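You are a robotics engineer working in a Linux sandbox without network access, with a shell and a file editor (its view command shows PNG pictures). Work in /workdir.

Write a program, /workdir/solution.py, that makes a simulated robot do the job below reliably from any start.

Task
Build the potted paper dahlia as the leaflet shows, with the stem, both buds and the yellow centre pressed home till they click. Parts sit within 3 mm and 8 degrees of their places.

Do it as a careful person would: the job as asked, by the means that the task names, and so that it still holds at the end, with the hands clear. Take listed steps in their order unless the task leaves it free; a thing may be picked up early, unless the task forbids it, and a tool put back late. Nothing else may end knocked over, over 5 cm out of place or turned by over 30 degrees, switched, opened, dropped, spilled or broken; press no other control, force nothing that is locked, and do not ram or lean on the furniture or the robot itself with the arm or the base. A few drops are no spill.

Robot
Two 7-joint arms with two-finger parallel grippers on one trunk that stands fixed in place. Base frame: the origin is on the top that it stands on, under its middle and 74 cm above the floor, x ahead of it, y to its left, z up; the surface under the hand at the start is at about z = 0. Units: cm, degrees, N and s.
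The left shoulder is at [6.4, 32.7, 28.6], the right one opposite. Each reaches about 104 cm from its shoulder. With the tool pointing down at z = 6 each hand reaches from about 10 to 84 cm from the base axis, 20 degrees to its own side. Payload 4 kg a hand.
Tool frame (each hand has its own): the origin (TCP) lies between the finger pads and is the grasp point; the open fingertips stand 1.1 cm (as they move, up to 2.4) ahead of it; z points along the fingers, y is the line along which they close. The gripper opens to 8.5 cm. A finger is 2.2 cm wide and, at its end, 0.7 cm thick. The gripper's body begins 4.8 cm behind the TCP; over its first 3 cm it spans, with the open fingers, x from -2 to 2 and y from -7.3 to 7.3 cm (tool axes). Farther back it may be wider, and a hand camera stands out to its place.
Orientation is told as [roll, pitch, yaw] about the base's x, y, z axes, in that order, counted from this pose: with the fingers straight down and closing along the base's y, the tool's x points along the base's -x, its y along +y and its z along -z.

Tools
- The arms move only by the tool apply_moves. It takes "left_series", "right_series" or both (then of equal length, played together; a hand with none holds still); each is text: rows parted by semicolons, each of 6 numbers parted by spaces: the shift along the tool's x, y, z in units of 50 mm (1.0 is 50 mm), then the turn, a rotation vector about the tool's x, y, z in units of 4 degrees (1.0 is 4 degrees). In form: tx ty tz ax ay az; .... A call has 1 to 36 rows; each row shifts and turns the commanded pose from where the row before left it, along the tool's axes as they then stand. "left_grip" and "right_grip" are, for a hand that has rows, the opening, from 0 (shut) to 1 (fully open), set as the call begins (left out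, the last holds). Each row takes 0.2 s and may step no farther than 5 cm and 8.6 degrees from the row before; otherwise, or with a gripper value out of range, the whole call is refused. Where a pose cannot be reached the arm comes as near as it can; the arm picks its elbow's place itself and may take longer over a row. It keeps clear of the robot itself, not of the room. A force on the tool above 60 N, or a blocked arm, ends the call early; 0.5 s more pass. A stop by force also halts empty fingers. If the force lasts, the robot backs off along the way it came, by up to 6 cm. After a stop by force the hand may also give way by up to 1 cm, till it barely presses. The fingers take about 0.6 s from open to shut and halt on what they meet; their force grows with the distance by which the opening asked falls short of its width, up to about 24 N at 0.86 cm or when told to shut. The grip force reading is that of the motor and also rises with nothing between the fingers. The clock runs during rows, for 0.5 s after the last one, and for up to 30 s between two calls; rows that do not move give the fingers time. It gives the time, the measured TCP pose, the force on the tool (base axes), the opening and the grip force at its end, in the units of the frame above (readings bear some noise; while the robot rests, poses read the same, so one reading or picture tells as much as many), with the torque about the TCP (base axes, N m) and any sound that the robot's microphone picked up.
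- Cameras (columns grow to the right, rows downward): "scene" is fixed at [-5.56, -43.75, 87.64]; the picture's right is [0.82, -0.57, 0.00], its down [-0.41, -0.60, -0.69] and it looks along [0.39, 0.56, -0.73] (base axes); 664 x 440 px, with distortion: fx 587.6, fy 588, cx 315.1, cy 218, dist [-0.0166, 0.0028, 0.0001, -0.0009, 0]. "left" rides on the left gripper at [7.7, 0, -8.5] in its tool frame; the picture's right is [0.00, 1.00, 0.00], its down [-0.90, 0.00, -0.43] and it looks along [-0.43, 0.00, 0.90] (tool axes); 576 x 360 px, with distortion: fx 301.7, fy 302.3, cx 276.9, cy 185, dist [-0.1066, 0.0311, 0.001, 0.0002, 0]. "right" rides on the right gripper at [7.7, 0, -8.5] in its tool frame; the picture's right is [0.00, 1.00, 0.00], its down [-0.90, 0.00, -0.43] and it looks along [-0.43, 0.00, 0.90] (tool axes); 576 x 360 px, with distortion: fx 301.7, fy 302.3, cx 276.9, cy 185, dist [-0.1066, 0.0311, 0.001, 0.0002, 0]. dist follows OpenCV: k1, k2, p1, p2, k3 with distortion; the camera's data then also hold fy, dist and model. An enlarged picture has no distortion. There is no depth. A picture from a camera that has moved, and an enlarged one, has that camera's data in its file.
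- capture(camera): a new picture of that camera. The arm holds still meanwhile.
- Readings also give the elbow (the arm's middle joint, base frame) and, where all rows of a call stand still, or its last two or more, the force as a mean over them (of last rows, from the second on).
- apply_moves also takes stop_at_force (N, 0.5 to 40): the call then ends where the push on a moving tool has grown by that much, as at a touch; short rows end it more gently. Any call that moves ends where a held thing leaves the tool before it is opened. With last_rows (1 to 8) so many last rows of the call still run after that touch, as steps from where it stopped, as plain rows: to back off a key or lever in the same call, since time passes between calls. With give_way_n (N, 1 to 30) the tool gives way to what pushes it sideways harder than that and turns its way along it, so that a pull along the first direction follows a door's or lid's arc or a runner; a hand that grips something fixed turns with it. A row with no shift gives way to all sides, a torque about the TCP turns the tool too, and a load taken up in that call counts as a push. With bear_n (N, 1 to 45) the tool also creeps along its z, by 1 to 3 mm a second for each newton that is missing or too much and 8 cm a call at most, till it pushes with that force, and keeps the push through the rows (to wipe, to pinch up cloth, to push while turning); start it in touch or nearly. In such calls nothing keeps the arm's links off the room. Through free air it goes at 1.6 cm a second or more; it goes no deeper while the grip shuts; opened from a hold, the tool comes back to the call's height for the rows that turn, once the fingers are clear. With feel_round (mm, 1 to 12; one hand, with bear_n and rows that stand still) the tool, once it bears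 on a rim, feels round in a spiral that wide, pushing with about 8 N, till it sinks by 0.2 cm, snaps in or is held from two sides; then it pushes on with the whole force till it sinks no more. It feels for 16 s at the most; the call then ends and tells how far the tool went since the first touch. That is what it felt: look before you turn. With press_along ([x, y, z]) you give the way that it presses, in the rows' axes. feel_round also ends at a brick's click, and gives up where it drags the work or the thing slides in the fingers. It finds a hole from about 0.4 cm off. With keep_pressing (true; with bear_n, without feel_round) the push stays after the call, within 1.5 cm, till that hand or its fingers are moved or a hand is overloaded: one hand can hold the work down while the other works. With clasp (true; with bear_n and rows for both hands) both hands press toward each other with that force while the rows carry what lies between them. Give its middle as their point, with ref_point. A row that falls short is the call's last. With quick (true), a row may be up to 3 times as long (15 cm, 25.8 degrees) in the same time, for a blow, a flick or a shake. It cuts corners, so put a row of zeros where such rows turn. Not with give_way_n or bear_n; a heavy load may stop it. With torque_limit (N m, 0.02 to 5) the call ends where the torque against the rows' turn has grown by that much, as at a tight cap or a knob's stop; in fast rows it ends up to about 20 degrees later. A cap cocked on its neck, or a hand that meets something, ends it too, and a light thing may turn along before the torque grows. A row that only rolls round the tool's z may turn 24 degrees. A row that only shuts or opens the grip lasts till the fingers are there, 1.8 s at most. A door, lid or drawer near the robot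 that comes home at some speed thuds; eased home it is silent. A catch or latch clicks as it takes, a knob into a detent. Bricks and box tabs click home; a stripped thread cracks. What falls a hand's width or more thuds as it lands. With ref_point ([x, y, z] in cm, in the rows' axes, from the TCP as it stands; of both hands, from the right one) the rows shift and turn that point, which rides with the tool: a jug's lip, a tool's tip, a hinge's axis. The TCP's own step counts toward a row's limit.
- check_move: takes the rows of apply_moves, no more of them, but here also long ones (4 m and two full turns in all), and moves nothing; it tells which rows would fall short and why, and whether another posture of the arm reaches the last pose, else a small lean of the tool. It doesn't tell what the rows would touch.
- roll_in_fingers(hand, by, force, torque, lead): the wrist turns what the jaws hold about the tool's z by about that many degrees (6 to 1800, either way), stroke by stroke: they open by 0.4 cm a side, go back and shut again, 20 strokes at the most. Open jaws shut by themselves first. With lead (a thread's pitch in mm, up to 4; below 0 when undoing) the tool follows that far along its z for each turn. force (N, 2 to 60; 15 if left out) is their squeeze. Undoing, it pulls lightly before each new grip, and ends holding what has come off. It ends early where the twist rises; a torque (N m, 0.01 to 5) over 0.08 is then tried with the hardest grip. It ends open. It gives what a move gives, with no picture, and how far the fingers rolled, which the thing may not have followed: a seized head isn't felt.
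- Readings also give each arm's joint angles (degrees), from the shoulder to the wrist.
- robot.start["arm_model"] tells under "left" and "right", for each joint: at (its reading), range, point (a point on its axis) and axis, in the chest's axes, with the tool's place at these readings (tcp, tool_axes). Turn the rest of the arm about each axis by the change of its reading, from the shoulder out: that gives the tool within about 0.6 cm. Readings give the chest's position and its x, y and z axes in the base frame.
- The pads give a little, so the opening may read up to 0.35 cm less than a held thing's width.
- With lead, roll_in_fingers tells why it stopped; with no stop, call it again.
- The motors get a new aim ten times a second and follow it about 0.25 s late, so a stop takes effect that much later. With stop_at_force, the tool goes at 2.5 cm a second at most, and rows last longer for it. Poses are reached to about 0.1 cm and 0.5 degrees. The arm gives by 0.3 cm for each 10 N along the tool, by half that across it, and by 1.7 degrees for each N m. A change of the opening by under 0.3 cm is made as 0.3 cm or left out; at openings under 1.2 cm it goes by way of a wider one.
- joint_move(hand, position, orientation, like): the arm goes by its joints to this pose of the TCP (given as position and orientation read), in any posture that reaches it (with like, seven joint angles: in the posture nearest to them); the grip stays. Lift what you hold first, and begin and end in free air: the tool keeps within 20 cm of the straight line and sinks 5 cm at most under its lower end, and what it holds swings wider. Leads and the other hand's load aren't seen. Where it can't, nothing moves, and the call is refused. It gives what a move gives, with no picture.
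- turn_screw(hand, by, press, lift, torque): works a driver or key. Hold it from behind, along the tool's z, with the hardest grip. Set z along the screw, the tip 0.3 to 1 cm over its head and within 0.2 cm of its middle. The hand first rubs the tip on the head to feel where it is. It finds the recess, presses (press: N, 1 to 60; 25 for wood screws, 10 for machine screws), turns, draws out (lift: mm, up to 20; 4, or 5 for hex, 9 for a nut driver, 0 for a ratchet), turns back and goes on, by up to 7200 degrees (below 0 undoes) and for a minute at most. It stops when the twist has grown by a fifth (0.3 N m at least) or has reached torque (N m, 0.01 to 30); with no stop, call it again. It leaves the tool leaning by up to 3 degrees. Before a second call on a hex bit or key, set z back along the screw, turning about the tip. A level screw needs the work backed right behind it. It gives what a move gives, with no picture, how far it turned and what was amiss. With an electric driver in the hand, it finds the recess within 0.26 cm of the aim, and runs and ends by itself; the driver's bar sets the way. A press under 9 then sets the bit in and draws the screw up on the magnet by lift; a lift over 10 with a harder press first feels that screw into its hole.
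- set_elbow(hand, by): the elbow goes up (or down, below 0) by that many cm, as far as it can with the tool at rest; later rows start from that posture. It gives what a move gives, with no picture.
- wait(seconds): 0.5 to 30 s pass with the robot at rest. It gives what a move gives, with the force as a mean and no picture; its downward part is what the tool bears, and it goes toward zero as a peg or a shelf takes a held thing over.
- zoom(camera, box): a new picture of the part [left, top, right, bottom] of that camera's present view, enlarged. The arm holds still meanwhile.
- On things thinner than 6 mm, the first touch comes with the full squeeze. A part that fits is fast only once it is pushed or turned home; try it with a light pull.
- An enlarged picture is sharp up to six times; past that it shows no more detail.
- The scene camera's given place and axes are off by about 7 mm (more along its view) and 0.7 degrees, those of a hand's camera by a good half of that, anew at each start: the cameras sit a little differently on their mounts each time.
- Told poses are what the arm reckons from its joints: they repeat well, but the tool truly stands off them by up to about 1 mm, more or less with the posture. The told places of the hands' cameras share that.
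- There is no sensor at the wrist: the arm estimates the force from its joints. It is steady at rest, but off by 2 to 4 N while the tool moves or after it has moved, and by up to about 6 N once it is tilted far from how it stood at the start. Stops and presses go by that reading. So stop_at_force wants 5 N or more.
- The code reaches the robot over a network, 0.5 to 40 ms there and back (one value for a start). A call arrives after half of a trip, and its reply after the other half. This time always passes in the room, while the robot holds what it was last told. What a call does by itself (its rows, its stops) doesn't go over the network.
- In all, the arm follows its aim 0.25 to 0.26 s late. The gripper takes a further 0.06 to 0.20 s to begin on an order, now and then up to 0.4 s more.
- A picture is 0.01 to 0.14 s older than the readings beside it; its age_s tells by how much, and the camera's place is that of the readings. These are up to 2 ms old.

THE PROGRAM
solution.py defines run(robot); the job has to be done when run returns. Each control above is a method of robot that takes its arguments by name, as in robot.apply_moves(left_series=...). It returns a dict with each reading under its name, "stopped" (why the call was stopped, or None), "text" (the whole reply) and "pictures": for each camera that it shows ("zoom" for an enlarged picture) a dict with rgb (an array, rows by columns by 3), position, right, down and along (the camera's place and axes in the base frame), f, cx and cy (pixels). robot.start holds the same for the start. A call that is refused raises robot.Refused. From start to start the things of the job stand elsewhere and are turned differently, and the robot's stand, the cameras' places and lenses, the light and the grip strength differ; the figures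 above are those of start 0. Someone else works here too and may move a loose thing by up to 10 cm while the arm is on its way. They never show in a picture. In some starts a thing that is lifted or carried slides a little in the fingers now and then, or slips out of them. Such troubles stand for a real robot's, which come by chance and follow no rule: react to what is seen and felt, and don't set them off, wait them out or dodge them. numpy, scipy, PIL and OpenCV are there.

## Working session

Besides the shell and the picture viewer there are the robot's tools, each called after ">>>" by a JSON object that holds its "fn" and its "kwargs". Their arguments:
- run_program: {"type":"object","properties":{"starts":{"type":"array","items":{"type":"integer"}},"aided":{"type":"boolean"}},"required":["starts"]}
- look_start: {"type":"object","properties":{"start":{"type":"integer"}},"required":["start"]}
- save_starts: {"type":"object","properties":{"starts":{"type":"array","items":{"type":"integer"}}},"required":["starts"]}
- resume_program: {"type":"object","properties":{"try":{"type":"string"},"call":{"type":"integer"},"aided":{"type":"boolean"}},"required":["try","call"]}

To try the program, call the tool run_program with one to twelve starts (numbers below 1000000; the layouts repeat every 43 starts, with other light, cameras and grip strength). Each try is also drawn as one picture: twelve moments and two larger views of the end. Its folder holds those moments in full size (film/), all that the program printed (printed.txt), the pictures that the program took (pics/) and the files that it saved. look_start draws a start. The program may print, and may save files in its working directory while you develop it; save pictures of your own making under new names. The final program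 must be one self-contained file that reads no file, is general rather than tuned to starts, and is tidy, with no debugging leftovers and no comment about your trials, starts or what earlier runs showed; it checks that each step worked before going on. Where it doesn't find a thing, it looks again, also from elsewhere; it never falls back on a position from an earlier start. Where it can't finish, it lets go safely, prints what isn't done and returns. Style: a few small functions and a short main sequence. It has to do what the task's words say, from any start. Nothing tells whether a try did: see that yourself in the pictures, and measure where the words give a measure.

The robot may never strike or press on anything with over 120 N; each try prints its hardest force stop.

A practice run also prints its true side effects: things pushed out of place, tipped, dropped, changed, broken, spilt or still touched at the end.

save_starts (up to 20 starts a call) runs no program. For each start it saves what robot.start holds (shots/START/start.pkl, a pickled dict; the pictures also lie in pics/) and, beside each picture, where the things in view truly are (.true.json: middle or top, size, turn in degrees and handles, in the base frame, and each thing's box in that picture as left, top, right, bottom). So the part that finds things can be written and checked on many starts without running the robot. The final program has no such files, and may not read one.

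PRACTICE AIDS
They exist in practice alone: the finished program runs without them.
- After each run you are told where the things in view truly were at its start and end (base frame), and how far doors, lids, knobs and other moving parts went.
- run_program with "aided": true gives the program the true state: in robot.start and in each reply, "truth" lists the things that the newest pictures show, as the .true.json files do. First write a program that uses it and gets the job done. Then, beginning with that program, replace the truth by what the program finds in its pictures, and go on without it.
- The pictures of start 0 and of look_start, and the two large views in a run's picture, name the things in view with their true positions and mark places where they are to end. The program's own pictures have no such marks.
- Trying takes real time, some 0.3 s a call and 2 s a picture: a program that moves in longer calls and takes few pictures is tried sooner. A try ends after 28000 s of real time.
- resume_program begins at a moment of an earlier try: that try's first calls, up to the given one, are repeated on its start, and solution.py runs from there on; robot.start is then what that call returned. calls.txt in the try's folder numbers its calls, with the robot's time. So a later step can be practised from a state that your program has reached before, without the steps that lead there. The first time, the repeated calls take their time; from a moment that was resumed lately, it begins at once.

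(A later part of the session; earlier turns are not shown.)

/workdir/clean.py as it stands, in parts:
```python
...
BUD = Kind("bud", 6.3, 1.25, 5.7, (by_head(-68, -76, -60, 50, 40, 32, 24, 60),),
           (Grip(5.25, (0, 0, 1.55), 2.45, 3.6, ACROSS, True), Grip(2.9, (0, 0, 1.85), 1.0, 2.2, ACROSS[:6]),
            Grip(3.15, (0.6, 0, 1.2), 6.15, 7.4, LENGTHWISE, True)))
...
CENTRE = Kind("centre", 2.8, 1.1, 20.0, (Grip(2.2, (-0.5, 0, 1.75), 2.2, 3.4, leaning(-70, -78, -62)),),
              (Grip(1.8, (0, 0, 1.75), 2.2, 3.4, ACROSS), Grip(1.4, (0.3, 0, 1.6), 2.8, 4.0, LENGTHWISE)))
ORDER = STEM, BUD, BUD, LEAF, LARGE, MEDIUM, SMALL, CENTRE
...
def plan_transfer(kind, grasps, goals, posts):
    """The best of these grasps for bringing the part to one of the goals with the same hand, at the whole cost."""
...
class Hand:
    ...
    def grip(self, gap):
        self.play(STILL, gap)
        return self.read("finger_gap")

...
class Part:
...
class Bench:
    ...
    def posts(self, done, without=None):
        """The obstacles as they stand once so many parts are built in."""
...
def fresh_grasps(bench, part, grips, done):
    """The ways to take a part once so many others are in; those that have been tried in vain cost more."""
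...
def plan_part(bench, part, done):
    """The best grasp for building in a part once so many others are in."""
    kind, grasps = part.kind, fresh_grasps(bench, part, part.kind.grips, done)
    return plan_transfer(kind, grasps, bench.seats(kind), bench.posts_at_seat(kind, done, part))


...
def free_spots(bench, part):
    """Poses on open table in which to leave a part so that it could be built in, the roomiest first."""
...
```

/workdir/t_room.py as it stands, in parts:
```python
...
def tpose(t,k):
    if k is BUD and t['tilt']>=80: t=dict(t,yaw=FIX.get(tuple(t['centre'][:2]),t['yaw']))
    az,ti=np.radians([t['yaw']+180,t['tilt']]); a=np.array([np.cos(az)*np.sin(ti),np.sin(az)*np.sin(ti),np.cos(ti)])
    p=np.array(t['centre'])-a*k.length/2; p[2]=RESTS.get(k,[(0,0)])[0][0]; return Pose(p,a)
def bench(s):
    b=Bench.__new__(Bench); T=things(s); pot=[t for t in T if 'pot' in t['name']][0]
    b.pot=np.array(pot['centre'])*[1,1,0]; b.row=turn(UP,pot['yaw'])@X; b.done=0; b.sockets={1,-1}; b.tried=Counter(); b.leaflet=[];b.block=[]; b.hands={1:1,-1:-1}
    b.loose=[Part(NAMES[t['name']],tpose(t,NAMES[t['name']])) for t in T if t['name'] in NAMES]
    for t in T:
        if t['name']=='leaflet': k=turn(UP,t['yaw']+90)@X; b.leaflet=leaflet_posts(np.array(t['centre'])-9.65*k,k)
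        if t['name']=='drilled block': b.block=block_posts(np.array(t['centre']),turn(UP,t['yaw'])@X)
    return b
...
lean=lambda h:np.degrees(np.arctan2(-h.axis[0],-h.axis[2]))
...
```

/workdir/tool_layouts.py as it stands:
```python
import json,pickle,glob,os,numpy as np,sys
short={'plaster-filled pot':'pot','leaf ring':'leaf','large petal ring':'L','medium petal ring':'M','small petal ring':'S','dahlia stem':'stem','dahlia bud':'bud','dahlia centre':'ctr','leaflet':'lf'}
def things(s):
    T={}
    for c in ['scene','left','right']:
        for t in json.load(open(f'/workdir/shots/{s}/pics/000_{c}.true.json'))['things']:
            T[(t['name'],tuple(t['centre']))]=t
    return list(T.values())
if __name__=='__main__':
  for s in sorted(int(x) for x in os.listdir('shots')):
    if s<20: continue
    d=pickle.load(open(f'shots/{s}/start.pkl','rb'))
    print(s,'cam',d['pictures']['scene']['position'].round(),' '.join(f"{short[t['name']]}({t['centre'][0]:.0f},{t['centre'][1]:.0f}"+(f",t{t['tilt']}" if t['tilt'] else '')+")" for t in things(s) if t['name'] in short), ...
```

>>> {"fn": "run_program", "kwargs": {"starts": [4335,4336,4337,4338,4339,4340,4341,4342,4343,4344,4345,4346]}}

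```text
start 4335: the program ran to its end; ended at 601 s after 302 calls; force stops 0; side effects: none; picture: runs/070_start4335/film.png
truly, at the start (base frame, cm): plaster-filled pot middle [25.2, 7.8, 3.8], turned -76.0 degrees; leaf ring middle [30.3, 48.1, 0.7], turned 76.0 degrees; large petal ring middle [17.0, -14.7, 1.3], turned -143.0 degrees; medium petal ring middle [48.4, 20.6, 1.6], turned 172.0 degrees; small petal ring middle [25.7, 28.4, 1.6], turned 111.0 degrees; dahlia stem middle [41.0, -7.7, 8.6], turned -85.0 degrees; dahlia bud middle [48.5, -22.4, 0.8], turned 39.0 degrees; dahlia bud middle [45.5, 8.8, 0.8], turned -15.0 degrees; dahlia centre middle [39.0, 12.6, 1.0], turned -96.0 degrees; drilled block middle [41.0, -7.7, 1.4], turned -85.0 degrees; leaflet middle [68.1, 9.5, 13.3], turned -88.0 degrees; dye tub middle [72.0, -26.5, 2.7], turned -115.0 degrees; dye tub middle [74.0, -21.0, 2.7], turned -80.0 degrees; plaster tub middle [73.0, -38.0, 4.0], turned -90.0 degrees
truly, at the end (base frame, cm): plaster-filled pot middle [25.2, 7.8, 3.8], turned -76.0 degrees; leaf ring middle [25.5, 7.8, 15.2], turned 11.0 degrees; large petal ring middle [25.2, 7.7, 17.2], turned -23.0 degrees; medium petal ring middle [25.0, 7.8, 18.8], turned 172.0 degrees; small petal ring middle [25.1, 7.8, 20.2], turned -129.0 degrees; dahlia stem middle [25.2, 7.8, 13.3], turned 113.0 degrees; dahlia bud middle [25.9, 4.8, 8.8], turned -42.0 degrees; dahlia bud middle [24.4, 10.7, 8.8], turned 75.0 degrees; dahlia centre middle [25.2, 7.8, 21.5], turned 46.0 degrees

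start 4336: the program ran to its end; ended at 988 s after 500 calls; force stops 0; side effects: none; picture: runs/070_start4336/film.png
truly, at the start (base frame, cm): plaster-filled pot middle [35.9, -1.3, 3.8], turned 13.0 degrees; leaf ring middle [39.3, 36.2, 0.7], turned -2.0 degrees; large petal ring middle [25.5, -21.1, 1.3], turned -164.0 degrees; medium petal ring middle [44.6, 15.8, 1.6], turned -108.0 degrees; small petal ring middle [13.6, 17.1, 1.6], turned 108.0 degrees; dahlia stem middle [42.5, -20.0, 8.6], turned -90.0 degrees; dahlia bud middle [46.7, -20.1, 0.8], turned -29.0 degrees; dahlia bud middle [46.6, -32.7, 0.8], turned 169.0 degrees; dahlia centre middle [54.5, -21.9, 1.0], turned 176.0 degrees; drilled block middle [42.5, -20.0, 1.4], turned -90.0 degrees; leaflet middle [65.9, 3.2, 13.3], turned -96.0 degrees; dye tub middle [72.0, -36.5, 2.7], turned -115.0 degrees; dye tub middle [74.0, -31.0, 2.7], turned -80.0 degrees
truly, at the end (base frame, cm): plaster-filled pot middle [35.9, -1.3, 3.8], turned 13.0 degrees; leaf ring middle [36.0, -1.0, 15.2], turned 78.0 degrees; large petal ring middle [35.8, -1.3, 17.2], turned 158.0 degrees; medium petal ring middle [35.9, -1.4, 18.8], turned -114.0 degrees; small petal ring middle [35.9, -1.2, 20.2], turned -131.0 degrees; dahlia stem middle [35.9, -1.3, 13.3], turned -60.0 degrees; dahlia bud middle [33.0, -2.0, 8.8], turned 165.0 degrees; dahlia bud middle [38.8, -0.6, 8.8], turned -61.0 degrees; dahlia centre middle [60.0, -21.3, 1.0], turned 85.0 degrees
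the leaf ring slipped out of the fingers
the medium ring slipped out of the fingers
the centre slipped out of the fingers
no hand can bring the centre to its place
no hand can bring the centre to its place
no hand can bring the centre to its place
no hand can bring the centre to its place
no hand can bring the centre to its place
no hand can bring the centre to its place
no hand can bring the centre to its place
no hand can bring the centre to its place
no hand can bring the centre to its place
not built in: centre

start 4337: the program ran to its end; ended at 655 s after 337 calls; force stops 0; side effects: none; picture: runs/070_start4337/film.png
truly, at the start (base frame, cm): plaster-filled pot middle [34.0, 8.2, 3.8], turned 88.0 degrees; leaf ring middle [36.0, 50.6, 0.7], turned 5.0 degrees; large petal ring middle [18.4, -17.5, 1.3], turned -174.0 degrees; medium petal ring middle [40.0, 28.1, 1.6], turned -50.0 degrees; small petal ring middle [18.9, 20.2, 1.6], turned -89.0 degrees; dahlia stem middle [33.5, -13.0, 8.6], turned -86.0 degrees; dahlia bud middle [27.8, 30.2, 0.8], turned 49.0 degrees; dahlia bud middle [37.6, -15.8, 0.8], turned -43.0 degrees; dahlia centre middle [19.8, -1.1, 1.0], turned 98.0 degrees; drilled block middle [33.5, -13.0, 1.4], turned -86.0 degrees; ribbon reel middle [58.5, 61.5, 1.1], turned -90.0 degrees; leaflet middle [61.1, 8.1, 13.3], turned -85.0 degrees; crepe fold middle [67.0, 60.0, 1.8], turned -89.0 degrees; ribbon reel middle [56.5, 68.5, 1.1], turned -90.0 degrees; crepe fold middle [67.0, 60.0, 0.6], turned -94.0 degrees; ribbon reel middle [51.0, 74.0, 1.1], turned -90.0 degrees
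truly, at the end (base frame, cm): plaster-filled pot middle [34.1, 8.1, 3.8], turned 88.0 degrees; leaf ring middle [33.7, 7.9, 15.2], turned -154.0 degrees; large petal ring middle [34.1, 8.0, 17.2], turned -59.0 degrees; medium petal ring middle [34.1, 8.1, 18.8], turned 2.0 degrees; small petal ring middle [34.0, 8.1, 20.2], turned 92.0 degrees; dahlia stem middle [34.1, 8.1, 13.3], turned -74.0 degrees; dahlia centre middle [34.1, 8.1, 21.5], turned -119.0 degrees

start 4338: the program ran to its end; ended at 667 s after 339 calls; force stops 0; side effects: none; picture: runs/070_start4338/film.png
truly, at the start (base frame, cm): plaster-filled pot middle [40.7, 3.2, 3.8], turned -89.0 degrees; leaf ring middle [32.8, 34.6, 0.7], turned -110.0 degrees; large petal ring middle [19.6, -8.0, 1.3], turned -108.0 degrees; medium petal ring middle [34.1, 16.5, 1.6], turned 92.0 degrees; small petal ring middle [19.9, 14.5, 1.6], turned -80.0 degrees; dahlia stem middle [37.5, -20.0, 8.6], turned -90.0 degrees; dahlia bud middle [28.9, -33.2, 0.8], turned -80.0 degrees; dahlia bud middle [43.8, -25.2, 0.8], turned 142.0 degrees; dahlia centre middle [25.0, 5.4, 1.0], turned -158.0 degrees; drilled block middle [37.5, -20.0, 1.4], turned -90.0 degrees; dye tub middle [67.0, -36.5, 2.7], turned -115.0 degrees; dye tub middle [69.0, -31.0, 2.7], turned -80.0 degrees; leaflet middle [63.8, 0.2, 13.3], turned -92.0 degrees; plaster tub middle [68.0, -48.0, 4.0], turned -90.0 degrees
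truly, at the end (base frame, cm): plaster-filled pot middle [40.8, 3.2, 3.8], turned -88.0 degrees; leaf ring middle [40.6, 2.8, 15.2], turned -112.0 degrees; large petal ring middle [40.7, 3.1, 17.2], turned -79.0 degrees; medium petal ring middle [40.8, 3.3, 18.8], turned 51.0 degrees; small petal ring middle [40.8, 3.2, 20.2], turned 161.0 degrees; dahlia stem middle [40.8, 3.2, 13.3], turned -15.0 degrees; dahlia bud middle [40.7, 6.2, 8.8], turned 44.0 degrees; dahlia bud middle [40.8, 0.2, 8.8], turned -46.0 degrees; dahlia centre middle [40.8, 3.2, 21.5], turned -161.0 degrees
the large ring is no longer where it was

start 4339: the program ran to its end; ended at 558 s after 297 calls; force stops 0; side effects: none; picture: runs/070_start4339/film.png
truly, at the start (base frame, cm): plaster-filled pot middle [30.4, 29.1, 3.8], turned -81.0 degrees; leaf ring middle [28.1, 55.6, 0.7], turned 84.0 degrees; large petal ring middle [15.7, -14.0, 1.3], turned 47.0 degrees; medium petal ring middle [34.4, 14.2, 1.6], turned -72.0 degrees; small petal ring middle [17.3, 14.9, 1.6], turned 6.0 degrees; dahlia stem middle [44.0, -9.4, 8.6], turned -89.0 degrees; dahlia bud middle [15.4, 1.1, 0.8], turned 163.0 degrees; dahlia bud middle [48.9, -24.4, 0.8], turned -164.0 degrees; dahlia centre middle [29.8, -28.3, 1.0], turned 115.0 degrees; drilled block middle [44.0, -9.4, 1.4], turned -89.0 degrees; dye tub middle [74.0, -21.0, 2.7], turned -80.0 degrees; dye tub middle [72.0, -26.5, 2.7], turned -115.0 degrees; leaflet middle [65.7, 20.8, 13.3], turned -104.0 degrees
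truly, at the end (base frame, cm): plaster-filled pot middle [30.5, 29.1, 3.8], turned -81.0 degrees; leaf ring middle [30.4, 28.7, 15.2], turned -97.0 degrees; large petal ring middle [30.4, 28.9, 17.2], turned -89.0 degrees; medium petal ring middle [30.4, 28.9, 18.8], turned -116.0 degrees; small petal ring middle [30.4, 29.0, 20.2], turned -25.0 degrees; dahlia stem middle [30.5, 29.1, 13.3], turned 15.0 degrees; dahlia bud middle [30.9, 26.1, 8.8], turned -67.0 degrees; dahlia bud middle [30.0, 32.0, 8.8], turned 120.0 degrees; dahlia centre middle [30.5, 29.1, 21.5], turned -74.0 degrees

start 4340: the program ran to its end; ended at 537 s after 274 calls; force stops 0; side effects: none; picture: runs/070_start4340/film.png
truly, at the start (base frame, cm): plaster-filled pot middle [25.4, 18.5, 3.8], turned 7.0 degrees; leaf ring middle [17.3, 53.5, 0.7], turned -166.0 degrees; large petal ring middle [24.9, -14.5, 1.3], turned 123.0 degrees; medium petal ring middle [24.8, 31.9, 1.6], turned 88.0 degrees; small petal ring middle [12.6, 12.9, 1.6], turned 131.0 degrees; dahlia stem middle [40.5, 6.2, 8.6], turned -90.0 degrees; dahlia bud middle [46.9, 11.0, 0.8], turned -20.0 degrees; dahlia bud middle [43.0, -16.1, 0.8], turned 64.0 degrees; dahlia centre middle [21.7, 5.3, 1.0], turned 84.0 degrees; ribbon reel middle [58.5, 66.5, 1.1], turned -90.0 degrees; drilled block middle [40.5, 6.2, 1.4], turned -90.0 degrees; crepe fold middle [67.0, 65.0, 1.8], turned -89.0 degrees; crepe fold middle [67.0, 65.0, 0.6], turned -94.0 degrees; ribbon reel middle [56.5, 73.5, 1.1], turned -90.0 degrees; leaflet middle [62.8, 11.4, 13.3], turned -85.0 degrees; ribbon reel middle [51.0, 79.0, 1.1], turned -90.0 degrees
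truly, at the end (base frame, cm): plaster-filled pot middle [25.4, 18.5, 3.8], turned 7.0 degrees; leaf ring middle [25.1, 18.5, 15.2], turned -172.0 degrees; large petal ring middle [25.3, 18.6, 17.2], turned -174.0 degrees; medium petal ring middle [25.5, 18.5, 18.8], turned -50.0 degrees; small petal ring middle [25.4, 18.6, 20.2], turned 159.0 degrees; dahlia stem middle [25.4, 18.5, 13.3], turned -60.0 degrees; dahlia bud middle [22.4, 18.2, 8.8], turned -127.0 degrees; dahlia centre middle [25.4, 18.5, 21.5], turned -45.0 degrees

start 4341: the program ran to its end; ended at 593 s after 325 calls; force stops 0; side effects: none; picture: runs/070_start4341/film.png
truly, at the start (base frame, cm): plaster-filled pot middle [26.9, 7.6, 3.8], turned 90.0 degrees; leaf ring middle [28.8, 46.3, 0.7], turned 63.0 degrees; large petal ring middle [23.9, -21.3, 1.3], turned 88.0 degrees; medium petal ring middle [34.0, 24.7, 1.6], turned 100.0 degrees; small petal ring middle [22.9, 24.1, 1.6], turned 23.0 degrees; dahlia stem middle [41.0, -19.7, 8.6], turned -116.0 degrees; dahlia bud middle [34.9, -3.4, 0.8], turned -62.0 degrees; dahlia bud middle [44.7, 6.8, 0.8], turned -176.0 degrees; drilled block middle [41.0, -19.7, 1.4], turned -116.0 degrees; leaflet middle [65.8, 6.4, 13.3], turned -105.0 degrees; dye tub middle [74.0, -26.0, 2.7], turned -80.0 degrees; dye tub middle [72.0, -31.5, 2.7], turned -115.0 degrees; ribbon reel middle [63.5, 56.5, 1.1], turned -90.0 degrees
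truly, at the end (base frame, cm): plaster-filled pot middle [26.9, 7.6, 3.8], turned 90.0 degrees; leaf ring middle [27.2, 7.8, 15.2], turned 37.0 degrees; large petal ring middle [26.8, 7.5, 17.2], turned -156.0 degrees; medium petal ring middle [26.8, 7.5, 18.8], turned -148.0 degrees; small petal ring middle [27.0, 7.5, 20.2], turned 59.0 degrees; dahlia stem middle [26.9, 7.6, 13.3], turned 97.0 degrees; dahlia bud middle [27.0, 10.6, 8.8], turned 45.0 degrees; dahlia bud middle [26.9, 4.6, 8.8], turned -48.0 degrees; dahlia centre middle [26.9, 7.6, 21.5], turned -64.0 degrees

start 4342: the program ran to its end; ended at 702 s after 356 calls; force stops 0; side effects: none; picture: runs/070_start4342/film.png
truly, at the start (base frame, cm): plaster-filled pot middle [15.7, 4.8, 3.8], turned 49.0 degrees; leaf ring middle [32.2, 48.4, 0.7], turned 172.0 degrees; large petal ring middle [25.1, -28.5, 1.3], turned -16.0 degrees; medium petal ring middle [34.3, 21.2, 1.6], turned -57.0 degrees; small petal ring middle [16.3, 22.5, 1.6], turned 106.0 degrees; dahlia stem middle [40.7, -12.4, 8.6], turned -94.0 degrees; dahlia bud middle [33.0, 5.2, 0.8], turned -10.0 degrees; dahlia bud middle [44.0, -28.3, 0.8], turned 48.0 degrees; dahlia centre middle [17.6, -15.4, 1.0], turned -146.0 degrees; drilled block middle [40.7, -12.4, 1.4], turned -94.0 degrees; leaflet middle [59.7, 7.1, 13.3], turned -96.0 degrees; dye tub middle [69.0, -26.0, 2.7], turned -80.0 degrees; dye tub middle [67.0, -31.5, 2.7], turned -115.0 degrees
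truly, at the end (base frame, cm): plaster-filled pot middle [15.8, 4.8, 3.8], turned 50.0 degrees; leaf ring middle [15.8, 5.2, 15.2], turned 96.0 degrees; large petal ring middle [15.7, 4.9, 17.2], turned 171.0 degrees; medium petal ring middle [15.9, 4.9, 18.8], turned 65.0 degrees; small petal ring middle [15.8, 4.8, 20.2], turned -151.0 degrees; dahlia stem middle [15.8, 4.8, 13.3], turned 70.0 degrees; dahlia bud middle [17.8, 7.1, 8.8], turned 27.0 degrees; dahlia bud middle [13.9, 2.5, 8.8], turned -148.0 degrees; dahlia centre middle [15.8, 4.8, 21.5], turned 29.0 degrees
the bud can't be brought to its place as it is held

start 4343: the program ran to its end; ended at 611 s after 297 calls; force stops 0; side effects: none; picture: runs/070_start4343/film.png
truly, at the start (base frame, cm): plaster-filled pot middle [41.1, 15.5, 3.8], turned -81.0 degrees; leaf ring middle [14.5, 50.9, 0.7], turned 18.0 degrees; large petal ring middle [25.0, -5.3, 1.3], turned -87.0 degrees; medium petal ring middle [45.7, 30.8, 1.6], turned -83.0 degrees; small petal ring middle [29.3, 26.1, 1.6], turned 118.0 degrees; dahlia stem middle [48.8, -11.9, 8.6], turned -81.0 degrees; dahlia bud middle [17.6, 8.4, 0.8], turned -126.0 degrees; dahlia bud middle [41.4, -23.4, 0.8], turned -40.0 degrees; dahlia centre middle [53.3, 4.4, 1.0], turned -155.0 degrees; drilled block middle [48.8, -11.9, 1.4], turned -81.0 degrees; leaflet middle [68.5, 19.8, 13.3], turned -84.0 degrees
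truly, at the end (base frame, cm): plaster-filled pot middle [41.1, 15.5, 3.8], turned -81.0 degrees; leaf ring middle [41.5, 15.4, 15.2], turned -15.0 degrees; large petal ring middle [41.0, 15.4, 17.2], turned -150.0 degrees; medium petal ring middle [41.3, 15.4, 18.8], turned -23.0 degrees; small petal ring middle [41.1, 15.5, 20.2], turned -153.0 degrees; dahlia stem middle [41.1, 15.5, 13.3], turned -82.0 degrees; dahlia bud middle [40.6, 18.5, 8.8], turned 61.0 degrees; dahlia centre middle [41.1, 15.5, 21.5], turned -126.0 degrees

start 4344: the program ran to its end; ended at 674 s after 338 calls; force stops 0; side effects: none; picture: runs/070_start4344/film.png
truly, at the start (base frame, cm): plaster-filled pot middle [28.8, -5.4, 3.8], turned 57.0 degrees; leaf ring middle [47.4, 39.8, 0.7], turned 97.0 degrees; large petal ring middle [22.1, -36.5, 1.3], turned -95.0 degrees; medium petal ring middle [39.2, 18.2, 1.6], turned -6.0 degrees; small petal ring middle [15.4, 6.8, 1.6], turned 116.0 degrees; dahlia stem middle [42.5, -25.0, 8.6], turned -90.0 degrees; dahlia bud middle [53.7, -1.4, 0.8], turned 102.0 degrees; dahlia bud middle [50.9, -19.2, 0.8], turned 9.0 degrees; dahlia centre middle [46.8, -2.3, 1.0], turned 64.0 degrees; drilled block middle [42.5, -25.0, 1.4], turned -90.0 degrees; leaflet middle [67.4, 4.4, 13.3], turned -92.0 degrees; dye tub middle [74.0, -36.0, 2.7], turned -80.0 degrees; dye tub middle [72.0, -41.5, 2.7], turned -115.0 degrees
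truly, at the end (base frame, cm): plaster-filled pot middle [28.8, -5.4, 3.8], turned 58.0 degrees; leaf ring middle [28.8, -5.1, 15.2], turned 99.0 degrees; large petal ring middle [28.8, -5.5, 17.2], turned -111.0 degrees; medium petal ring middle [29.0, -5.4, 18.8], turned -7.0 degrees; small petal ring middle [28.9, -5.4, 20.2], turned 116.0 degrees; dahlia stem middle [28.8, -5.4, 13.3], turned -165.0 degrees; dahlia bud middle [27.2, -7.9, 8.8], turned -89.0 degrees; dahlia bud middle [30.5, -2.9, 8.8], turned 30.0 degrees; dahlia centre middle [28.8, -5.4, 21.5], turned 80.0 degrees

start 4345: the program ran to its end; ended at 702 s after 347 calls; force stops 0; side effects: none; picture: runs/070_start4345/film.png
truly, at the start (base frame, cm): plaster-filled pot middle [16.7, 15.0, 3.8], turned 77.0 degrees; leaf ring middle [23.8, 39.9, 0.7], turned -85.0 degrees; large petal ring middle [18.3, -20.1, 1.3], turned 6.0 degrees; medium petal ring middle [31.6, 8.3, 1.6], turned -11.0 degrees; small petal ring middle [39.7, 23.3, 1.6], turned 161.0 degrees; dahlia stem middle [39.1, -18.2, 8.6], turned -78.0 degrees; dahlia bud middle [30.7, -6.5, 0.8], turned -47.0 degrees; dahlia bud middle [45.5, 5.0, 0.8], turned -49.0 degrees; dahlia centre middle [15.0, 28.1, 1.0], turned 88.0 degrees; leaflet middle [64.1, 9.8, 13.3], turned -83.0 degrees; drilled block middle [39.1, -18.2, 1.4], turned -78.0 degrees; ribbon reel middle [58.5, 56.5, 1.1], turned -90.0 degrees; ribbon reel middle [56.5, 63.5, 1.1], turned -90.0 degrees; crepe fold middle [67.0, 55.0, 1.8], turned -89.0 degrees; ribbon reel middle [51.0, 69.0, 1.1], turned -90.0 degrees; crepe fold middle [67.0, 55.0, 0.6], turned -94.0 degrees
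truly, at the end (base frame, cm): plaster-filled pot middle [16.7, 15.0, 3.8], turned 78.0 degrees; leaf ring middle [16.6, 14.6, 15.2], turned -109.0 degrees; large petal ring middle [16.8, 14.9, 17.2], turned -23.0 degrees; medium petal ring middle [16.8, 15.1, 18.8], turned 63.0 degrees; small petal ring middle [16.7, 14.9, 20.2], turned -5.0 degrees; dahlia stem middle [16.7, 15.0, 13.3], turned 42.0 degrees; dahlia bud middle [17.4, 17.9, 8.8], turned 40.0 degrees; dahlia centre middle [16.7, 15.0, 21.5], turned -34.0 degrees
the leaf ring is no longer where it was

start 4346: the program ran to its end; ended at 2138 s after 719 calls; force stops 0; side effects: none; picture: runs/070_start4346/film.png
truly, at the start (base frame, cm): plaster-filled pot middle [28.8, -17.3, 3.8], turned -98.0 degrees; leaf ring middle [22.0, 4.9, 0.7], turned 149.0 degrees; large petal ring middle [23.6, -53.9, 1.3], turned 159.0 degrees; medium petal ring middle [46.3, -4.4, 1.6], turned 87.0 degrees; small petal ring middle [16.8, -25.9, 1.6], turned 1.0 degrees; dahlia stem middle [42.5, -44.6, 8.6], turned -84.0 degrees; dahlia bud middle [14.2, -14.7, 0.8], turned 153.0 degrees; dahlia bud middle [17.8, -38.8, 0.8], turned -131.0 degrees; dahlia centre middle [40.9, -29.6, 1.0], turned 110.0 degrees; drilled block middle [42.5, -44.6, 1.4], turned -84.0 degrees; leaflet middle [66.7, -21.6, 13.3], turned -95.0 degrees
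truly, at the end (base frame, cm): plaster-filled pot middle [28.8, -17.3, 3.8], turned -98.0 degrees; leaf ring middle [22.0, 4.9, 0.7], turned 149.0 degrees; large petal ring middle [23.6, -53.9, 1.3], turned 159.0 degrees; medium petal ring middle [46.3, -4.4, 1.6], turned 87.0 degrees; small petal ring middle [16.8, -25.9, 1.6], turned 1.0 degrees; dahlia stem middle [28.8, -17.3, 13.3], turned 127.0 degrees; dahlia bud middle [14.2, -14.7, 0.8], turned 153.0 degrees; dahlia bud middle [28.0, -24.2, 0.8], turned -179.0 degrees; dahlia centre middle [40.9, -29.6, 1.0], turned 110.0 degrees
the bud slipped out of the fingers
the bud is nowhere to be seen
no hand can bring the bud to its place
the bud is nowhere to be seen
the bud is nowhere to be seen
the bud is nowhere to be seen
no hand can bring the bud to its place
the bud is nowhere to be seen
the bud is nowhere to be seen
the bud is nowhere to be seen
not built in: bud, bud, leaf ring, large ring, medium ring, small ring, centre
```

View /workdir/runs/070_start4336/film.png

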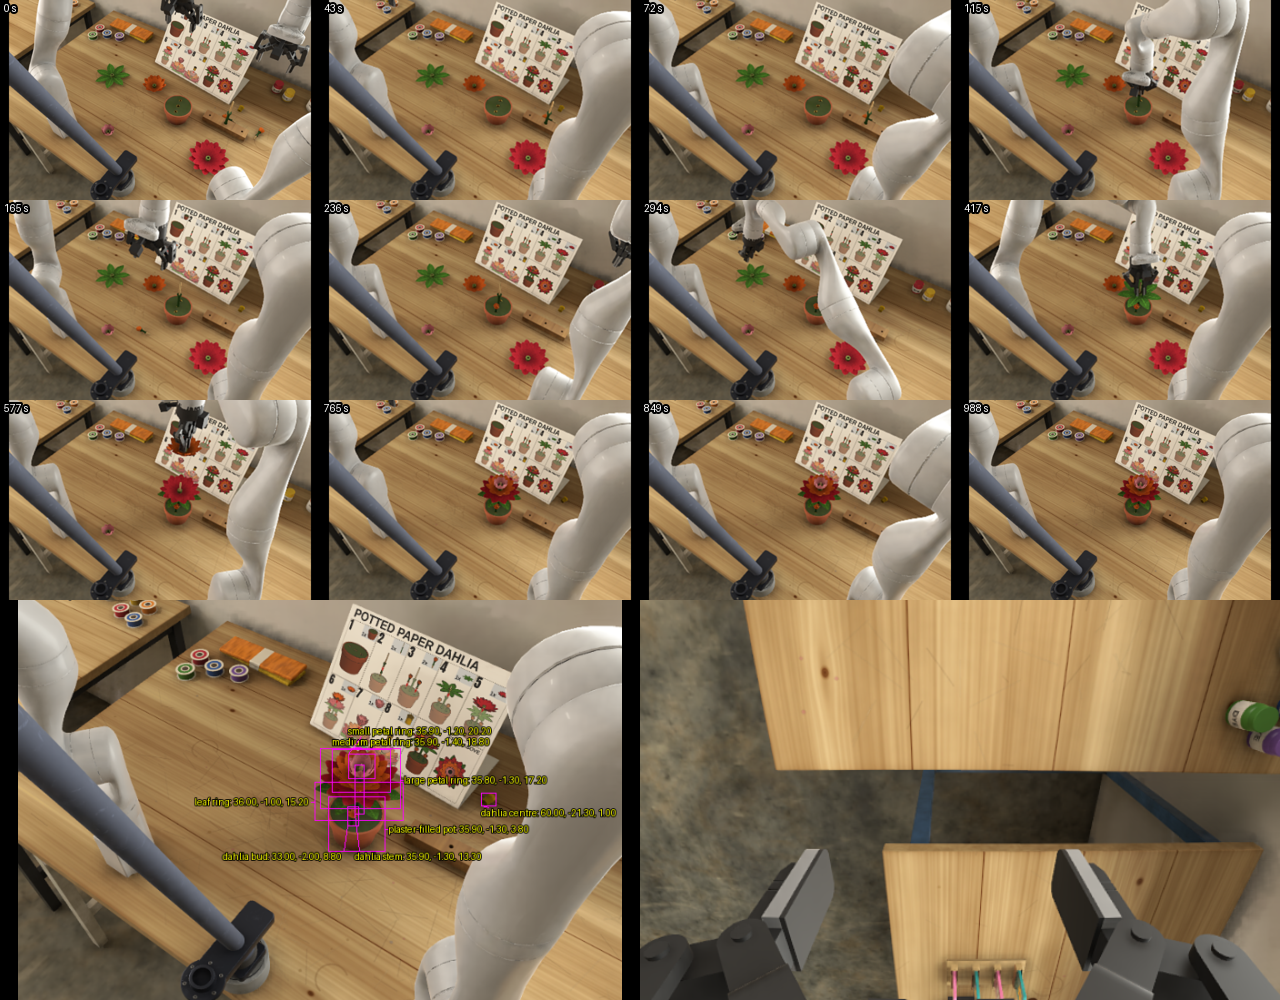

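View /workdir/runs/070_start4346/film.png

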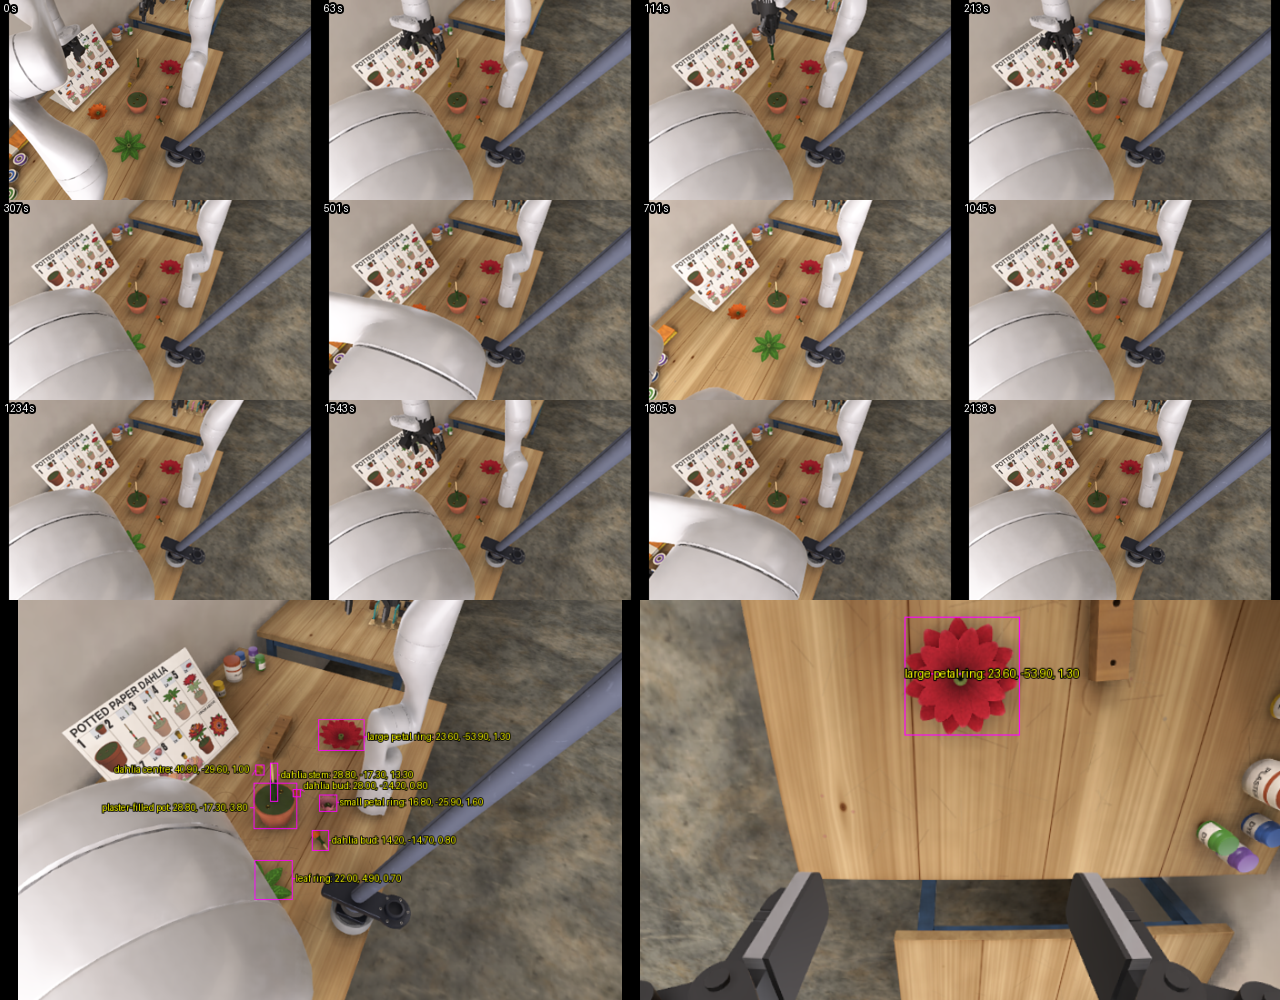

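View /workdir/runs/070_start4337/film.png

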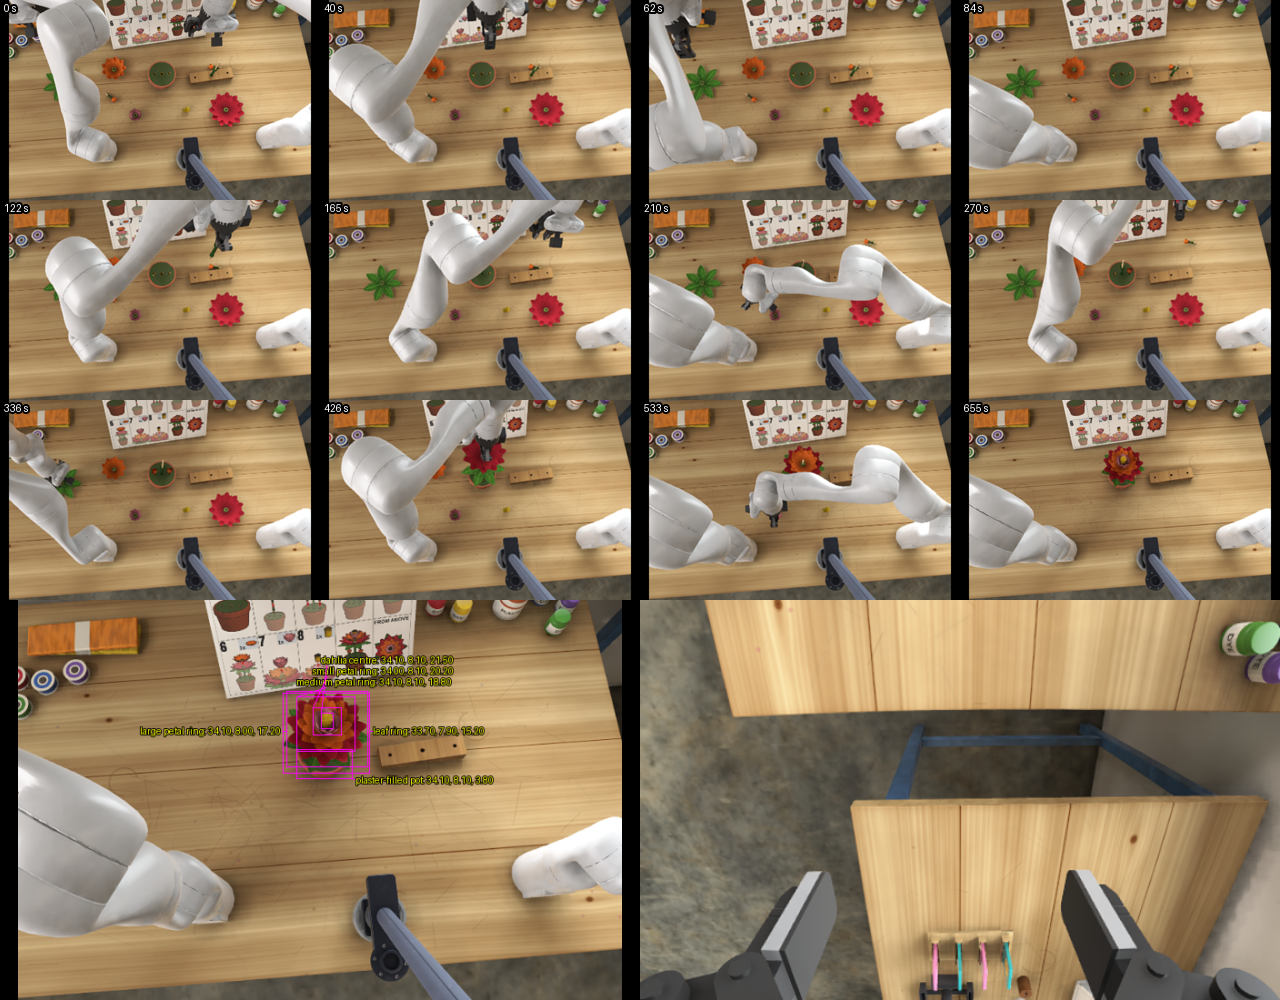

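```bash
cd /workdir; ls runs/070_start4346 runs/070_start4346/pics | head -40; sed -n 60,130p runs/070_start4346/calls.txt | cut -c1-160
```

```text
runs/070_start4346:
calls.txt
film
film.png
pics
printed.txt
solution.py

runs/070_start4346/pics:
000_left.json
000_left.png
000_right.json
000_right.png
000_scene.json
000_scene.png
010_zoom.json
010_zoom.png
011_zoom.json
011_zoom.png
012_zoom.json
012_zoom.png
013_zoom.json
013_zoom.png
014_zoom.json
014_zoom.png
016_zoom.json
016_zoom.png
017_zoom.json
017_zoom.png
018_zoom.json
018_zoom.png
019_zoom.json
019_zoom.png
020_zoom.json
020_zoom.png
022_zoom.json
022_zoom.png
023_zoom.json
023_zoom.png
024_zoom.json
60 114.2 s joint_move
61 116.0 s apply_moves
62 116.7 s apply_moves
63 119.2 s apply_moves
64 119.2 s zoom
65 119.4 s zoom
66 122.7 s apply_moves
67 126.9 s apply_moves
68 129.4 s apply_moves
69 131.1 s apply_moves
70 132.2 s apply_moves
71 133.9 s apply_moves
72 135.8 s apply_moves
73 144.2 s joint_move
74 158.3 s joint_move
75 160.8 s apply_moves
76 160.8 s zoom
77 162.0 s apply_moves
78 162.1 s zoom
79 163.0 s apply_moves
80 164.7 s apply_moves
81 166.4 s apply_moves
82 167.5 s apply_moves
83 168.4 s apply_moves
84 169.6 s apply_moves
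85 171.5 s apply_moves
86 172.4 s apply_moves
87 175.1 s apply_moves
88 189.3 s joint_move
89 195.0 s joint_move
90 196.3 s apply_moves
91 196.3 s zoom
92 196.4 s zoom
93 196.9 s zoom
94 201.1 s joint_move
95 201.1 s zoom
96 201.4 s zoom
97 202.0 s zoom
98 204.1 s zoom
99 207.2 s joint_move
100 212.9 s joint_move
101 214.2 s apply_moves
102 214.2 s zoom
103 214.2 s zoom
104 216.7 s zoom
105 217.1 s zoom
106 217.7 s zoom
107 218.2 s zoom
108 223.5 s joint_move
109 223.5 s zoom
110 228.4 s joint_move
111 232.9 s joint_move
112 234.6 s apply_moves
113 234.6 s zoom
114 234.8 s zoom
115 236.7 s apply_moves
116 241.7 s joint_move
117 244.6 s joint_move
118 246.3 s apply_moves
119 246.3 s zoom
120 246.4 s zoom
121 248.4 s apply_moves
122 251.2 s joint_move
123 256.9 s joint_move
124 256.9 s zoom
125 260.6 s joint_move
126 260.6 s zoom
127 263.7 s joint_move
128 269.4 s joint_move
129 269.4 s zoom
130 273.1 s joint_move
```

```bash
cd /workdir && cat mkres.py; echo ------; cat t_room.py; echo ------; cat ed.py; cat lv.py; cat runs/070_start4346/pics/113_zoom.json; ls shots | head -60 | tr '\n' ' '
```

```text
"""mkres.py bench.pkl [extra.py] [K=V ...]: solution.py that goes on from a saved bench"""
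import sys,pickle,numpy as np
d=pickle.load(open(sys.argv[1],'rb'))
src=open('clean.py').read()+open('dbg.py').read()
src+=f'''
def resumed(robot):
    b=Bench(robot); b.done={d['done']}; b.pot=np.array({d['pot'].tolist()}); b.row=np.array({d['row'].tolist()}); b.sockets={d['sockets'] or 'set()'}
    b.leaflet={[tuple(round(float(x),2) for x in p) for p in d['leaflet']]}; b.block={[tuple(round(float(x),2) for x in p) for p in d['block']]}
    b.suspects=set(k for k in RINGS if k in ORDER[:b.done+1]); b.tried['x']=1
    return b
def _run(robot):
    bench=resumed(robot); clear_hands(bench); bench.survey()
    for kind in ORDER[bench.done:bench.done+COUNT]:
        ok=persist(bench,kind); _log('EXP RESULT',kind.name,ok)
        if not ok: break
    withdraw(bench)
COUNT=1
'''
for a in sys.argv[2:]: src+='\n'+(open(a).read() if a.endswith('.py') else a)+'\n'
open('solution.py','w').write(src)
------
import sys,time
import clean as c
from clean import *
from tool_layouts import things
NAMES={'dahlia stem':STEM,'dahlia bud':BUD,'leaf ring':LEAF,'large petal ring':LARGE,'medium petal ring':MEDIUM,'small petal ring':SMALL,'dahlia centre':CENTRE}
FIX={(37.9,-3.5):44,(46.7,-20.1):90,(37.6,-15.8):82}
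def tpose(t,k):
    if k is BUD and t['tilt']>=80: t=dict(t,yaw=FIX.get(tuple(t['centre'][:2]),t['yaw']))
    az,ti=np.radians([t['yaw']+180,t['tilt']]); a=np.array([np.cos(az)*np.sin(ti),np.sin(az)*np.sin(ti),np.cos(ti)])
    p=np.array(t['centre'])-a*k.length/2; p[2]=RESTS.get(k,[(0,0)])[0][0]; return Pose(p,a)
def bench(s):
    b=Bench.__new__(Bench); T=things(s); pot=[t for t in T if 'pot' in t['name']][0]
    b.pot=np.array(pot['centre'])*[1,1,0]; b.row=turn(UP,pot['yaw'])@X; b.done=0; b.sockets={1,-1}; b.tried=Counter(); b.leaflet=[];b.block=[]; b.hands={1:1,-1:-1}
    b.loose=[Part(NAMES[t['name']],tpose(t,NAMES[t['name']])) for t in T if t['name'] in NAMES]
    for t in T:
        if t['name']=='leaflet': k=turn(UP,t['yaw']+90)@X; b.leaflet=leaflet_posts(np.array(t['centre'])-9.65*k,k)
        if t['name']=='drilled block': b.block=block_posts(np.array(t['centre']),turn(UP,t['yaw'])@X)
    return b
out=[]; cur={}
lean=lambda h:np.degrees(np.arctan2(-h.axis[0],-h.axis[2]))
def take(b,p,g): b.loose.remove(p); cur['k']=p.kind; out.append(f'[move {p.kind.name[:3]} w{g.grip.width} {lean(g.held):.0f}/{g.cost:.0f}]')
c.take=take; c.carry=lambda h,g,p:(g[0],None); c.put_down=lambda b,h,s,v:b.loose.append(Part(cur['k'],s))
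def layout(s):
    b=bench(s); out.clear(); t0=time.time()
    for k in ORDER:
        make_room(b)
        P=[(plan_part(b,p,b.done),p) for p in b.loose if p.kind is k]
        if not P: out.append('absent'); b.done+=1; continue
        g,p=min(P,key=lambda p:p[0].cost); b.loose.remove(p)
        if np.isfinite(g.cost):
            v=g.visit; out.append(f"{k.name[:3]}:{'RL'[v.side>0]}{lean(g.held):.0f}/{g.cost:.0f}")
            if k is BUD: q=min(b.seats(k),key=lambda q:plan_visit(v.side,k,g.grip.release(),g.held,q,b.posts_at_seat(k,b.done)).cost); b.sockets.remove(round((q.foot-b.pot)@b.row/3))
        else: out.append(k.name+':NONE')
        b.done+=1
    print(s,' '.join(out),f'{time.time()-t0:.0f}s',flush=True)
if __name__=='__main__':
    for s in map(int,sys.argv[1:]): layout(s)
------
def sub(f,a,b,n=1):
    f='src/'+f if not f.startswith(('dbg','t_')) else f
    s=open(f).read(); assert s.count(a)>=1,(f,a); open(f,'w').write(s.replace(a,b) if n==0 else s.replace(a,b,n))
def between(f,a,b,new):
    f='src/'+f if not f.startswith(('dbg','t_')) else f
    s=open(f).read(); i=s.index(a); j=s.index(b,i) if b else len(s); open(f,'w').write(s[:i]+new+s[j:])
"""live-run helpers"""
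import pickle,glob,sys,numpy as np,cv2
from data import sheet
from clean import *
import clean as c
NAMES={'dahlia stem':STEM,'dahlia bud':BUD,'leaf ring':LEAF,'large petal ring':LARGE,'medium petal ring':MEDIUM,'small petal ring':SMALL,'dahlia centre':CENTRE,'plaster-filled pot':POT}
KINDS={k.name:k for k in NAMES.values()}
def V(run,n):
    d=pickle.load(open(f'/workdir/runs/{run}/v{n:03d}.pkl','rb')); v=View(d,d['eye'],d['axes'],d['wood']); v.d=d; return v
def fits(run):
    out=[]
    with open(f'/workdir/runs/{run}/fits.pkl','rb') as f:
        while True:
            try: out.append(pickle.load(f))
            except EOFError: return out
def draw(v,P=None,col=(0,255,255),gamma=.75,label=None,im=None):
    if im is None: im=(255*np.clip(v.rgb/255,0,1)**gamma).astype(np.uint8).copy()
    if P is not None:
        for u in v.pixels(P):
            if np.abs(u).max()<5000: cv2.circle(im,tuple(int(x) for x in np.round(u*16)),20,col,-1,cv2.LINE_AA,4)
    if label: cv2.putText(im,label,(4,16),0,.55,(255,255,255),2); cv2.putText(im,label,(4,16),0,.55,(0,0,0),1)
    return im
def show(items,cols=3,scale=.75):
    ims=[]
    for run,n in items:
        v=V(run,n); F=[f for f in fits(run) if n in f['views']]; P=None
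        if F: f=max(F,key=lambda f:f['match']); P=round_edges(Shape(*f['shape']),Pose(*f['pose']),v.eye)[0]
        ims.append(draw(v,P,label=f'{run[4:]} v{n}'))
    sheet(ims,cols,scale)
if __name__=='__main__':
    it=[];run=None
    for a in sys.argv[1:]:
        if 'start' in a: run=a
        else: it.append((run,int(a)))
    show(it)
{"position": [33.97, 0.31, 50.46], "right": [-1.0, -0.0036, 0.0025], "down": [-0.0022, 0.9023, 0.4312], "along": [-0.0038, 0.4312, -0.9023], "f": 1576.0, "cx": 749.0, "cy": 1023.7, "age_s": 0.035}0 1 10 11 12 13 14 15 16 17 18 19 2 20 21 22 23 24 25 26 27 28 29 3 30 31 32 33 34 35 36 37 38 39 4 40 41 42 43 44 45 48 5 6 7 8 9 91 
```

```bash
cd /workdir && grep -n "" runs/070_start4336/calls.txt | sed -n 345,400p | cut -c1-100; ls runs/070_start4336/pics | tail -50 | tr '\n' ' '
```

```text
345:345 654.9 s apply_moves
346:346 656.3 s apply_moves
347:347 658.0 s apply_moves
348:348 659.2 s apply_moves
349:349 659.2 s zoom
350:350 660.5 s apply_moves
351:351 664.1 s joint_move
352:352 666.5 s apply_moves
353:353 666.5 s zoom
354:354 667.6 s apply_moves
355:355 667.7 s zoom
356:356 668.6 s apply_moves
357:357 670.2 s apply_moves
358:358 671.9 s apply_moves
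359:359 673.0 s apply_moves
360:360 674.3 s apply_moves
361:361 675.4 s apply_moves
362:362 678.4 s apply_moves
363:363 687.1 s joint_move
364:364 692.7 s joint_move
365:365 692.8 s zoom
366:366 696.5 s joint_move
367:367 696.5 s zoom
368:368 696.7 s zoom
369:369 698.5 s zoom
370:370 698.8 s zoom
371:371 703.6 s joint_move
372:372 709.3 s joint_move
373:373 710.6 s apply_moves
374:374 710.7 s zoom
375:375 710.9 s zoom
376:376 716.1 s joint_move
377:377 716.1 s zoom
378:378 721.4 s joint_move
379:379 727.0 s joint_move
380:380 727.0 s zoom
381:381 730.8 s joint_move
382:382 730.8 s zoom
383:383 731.0 s zoom
384:384 732.7 s zoom
385:385 733.0 s zoom
386:386 734.9 s zoom
387:387 738.0 s joint_move
388:388 743.7 s joint_move
389:389 743.8 s zoom
390:390 744.0 s zoom
391:391 749.5 s joint_move
392:392 749.5 s zoom
393:393 754.1 s joint_move
394:394 759.8 s joint_move
395:395 759.9 s zoom
396:396 763.6 s joint_move
397:397 763.6 s zoom
398:398 763.8 s zoom
399:399 765.3 s zoom
400:400 765.6 s zoom
512_zoom.json 512_zoom.png 513_zoom.json 513_zoom.png 516_zoom.json 516_zoom.png 517_zoom.json 517_zoom.png 519_zoom.json 519_zoom.png 522_zoom.json 522_zoom.png 524_zoom.json 524_zoom.png 525_zoom.json 525_zoom.png 526_zoom.json 526_zoom.png 527_zoom.json 527_zoom.png 528_zoom.json 528_zoom.png 529_zoom.json 529_zoom.png 533_zoom.json 533_zoom.png 534_zoom.json 534_zoom.png 536_zoom.json 536_zoom.png 539_zoom.json 539_zoom.png 541_zoom.json 541_zoom.png 542_zoom.json 542_zoom.png 543_zoom.json 543_zoom.png 544_zoom.json 544_zoom.png 545_zoom.json 545_zoom.png 548_zoom.json 548_zoom.png 549_zoom.json 549_zoom.png 550_zoom.json 550_zoom.png 552_zoom.json 552_zoom.png 
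```

```bash
cd /workdir && cat > t60.py <<'E'
from t_room import *
def case(layout,done,kind,xy,yaw,tilt):
    b=bench(layout); b.done=done; b.sockets={1,-1} if done<2 else {1} if done<3 else set()
    keep=list(ORDER[done:]); keep.remove(kind); L=[]
    for p in b.loose:
        if p.kind in keep: keep.remove(p.kind); L.append(p)
    t=dict(centre=[*xy,1],yaw=yaw,tilt=tilt); p=Part(kind,tpose(t,kind)); b.loose=L+[p]
    return b,p
if __name__=='__main__':
  for a in ((36,7,CENTRE,(60,-21.3),85,84),(36,7,CENTRE,(60,-21.3),265,84),(3,1,BUD,(28,-24.2),-179,79),(3,1,BUD,(28,-24.2),1,79)):
    b,p=case(*a); k=p.kind
    print(a[:2],k.name,p.pose, 'direct',plan_part(b,p,b.done).cost)
    G=fresh_grasps(b,p,k.spare_grips,b.done)
    print('  spare',[(g.visit.side,g.grip.width,round(lean(g.held)),round(g.cost,1)) for g in G])
    S=list(free_spots(b,p)); print('  spots',len(S))
    for s in S[:3]: print('    ',s.foot.round(1),plan_transfer(k,G,[s],b.posts(b.done,p)).cost)
E
python3 t60.py
```

```text
(36, 7) centre Pose(foot=array([ 60.12134961, -19.91296758,   0.9       ]), axis=array([-0.08667829, -0.99073744,  0.10452846])) direct 2.0086056445303564
  spare [(-1, 2.2, -65, np.float64(3.8)), (-1, 2.2, -55, np.float64(8.1)), (-1, 2.2, 55, np.float64(13.1)), (-1, 2.2, -45, np.float64(14.7)), (-1, 2.2, 45, np.float64(15.9))]
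  spots 29
     [25.1 13.4  0.9] 21.695851204446615
     [26.3 12.6  0.9] 4.337098097372009
     [23.7 11.4  0.9] 10.710334241202556
(36, 7) centre Pose(foot=array([ 59.87865039, -22.68703242,   0.9       ]), axis=array([0.08667829, 0.99073744, 0.10452846])) direct inf
  spare [(-1, 2.2, -110, np.float64(21.7)), (-1, 2.2, 110, np.float64(11.4)), (-1, 2.2, -125, np.float64(17.5)), (-1, 2.2, 125, np.float64(19.0))]
  spots 29
     [24.9 10.6  0.9] 31.265377609686116
     [26.1 11.2  0.9] inf
     [23.7 11.4  0.9] 13.16568363729968
(3, 1) bud Pose(foot=array([ 24.90834532, -24.25396503,   0.2       ]), axis=array([0.98147768, 0.01713176, 0.190809  ])) direct inf
  spare []
  spots 36
     [36.9 11.9  0.2] inf
     [38.5  9.3  0.2] inf
     [38.4 14.7  0.2] inf
(3, 1) bud Pose(foot=array([ 31.09165468, -24.14603497,   0.2       ]), axis=array([-0.98147768, -0.01713176,  0.190809  ])) direct inf
  spare []
  spots 36
     [43.1 12.1  0.2] inf
     [41.5 14.7  0.2] inf
     [41.6  9.3  0.2] inf
```

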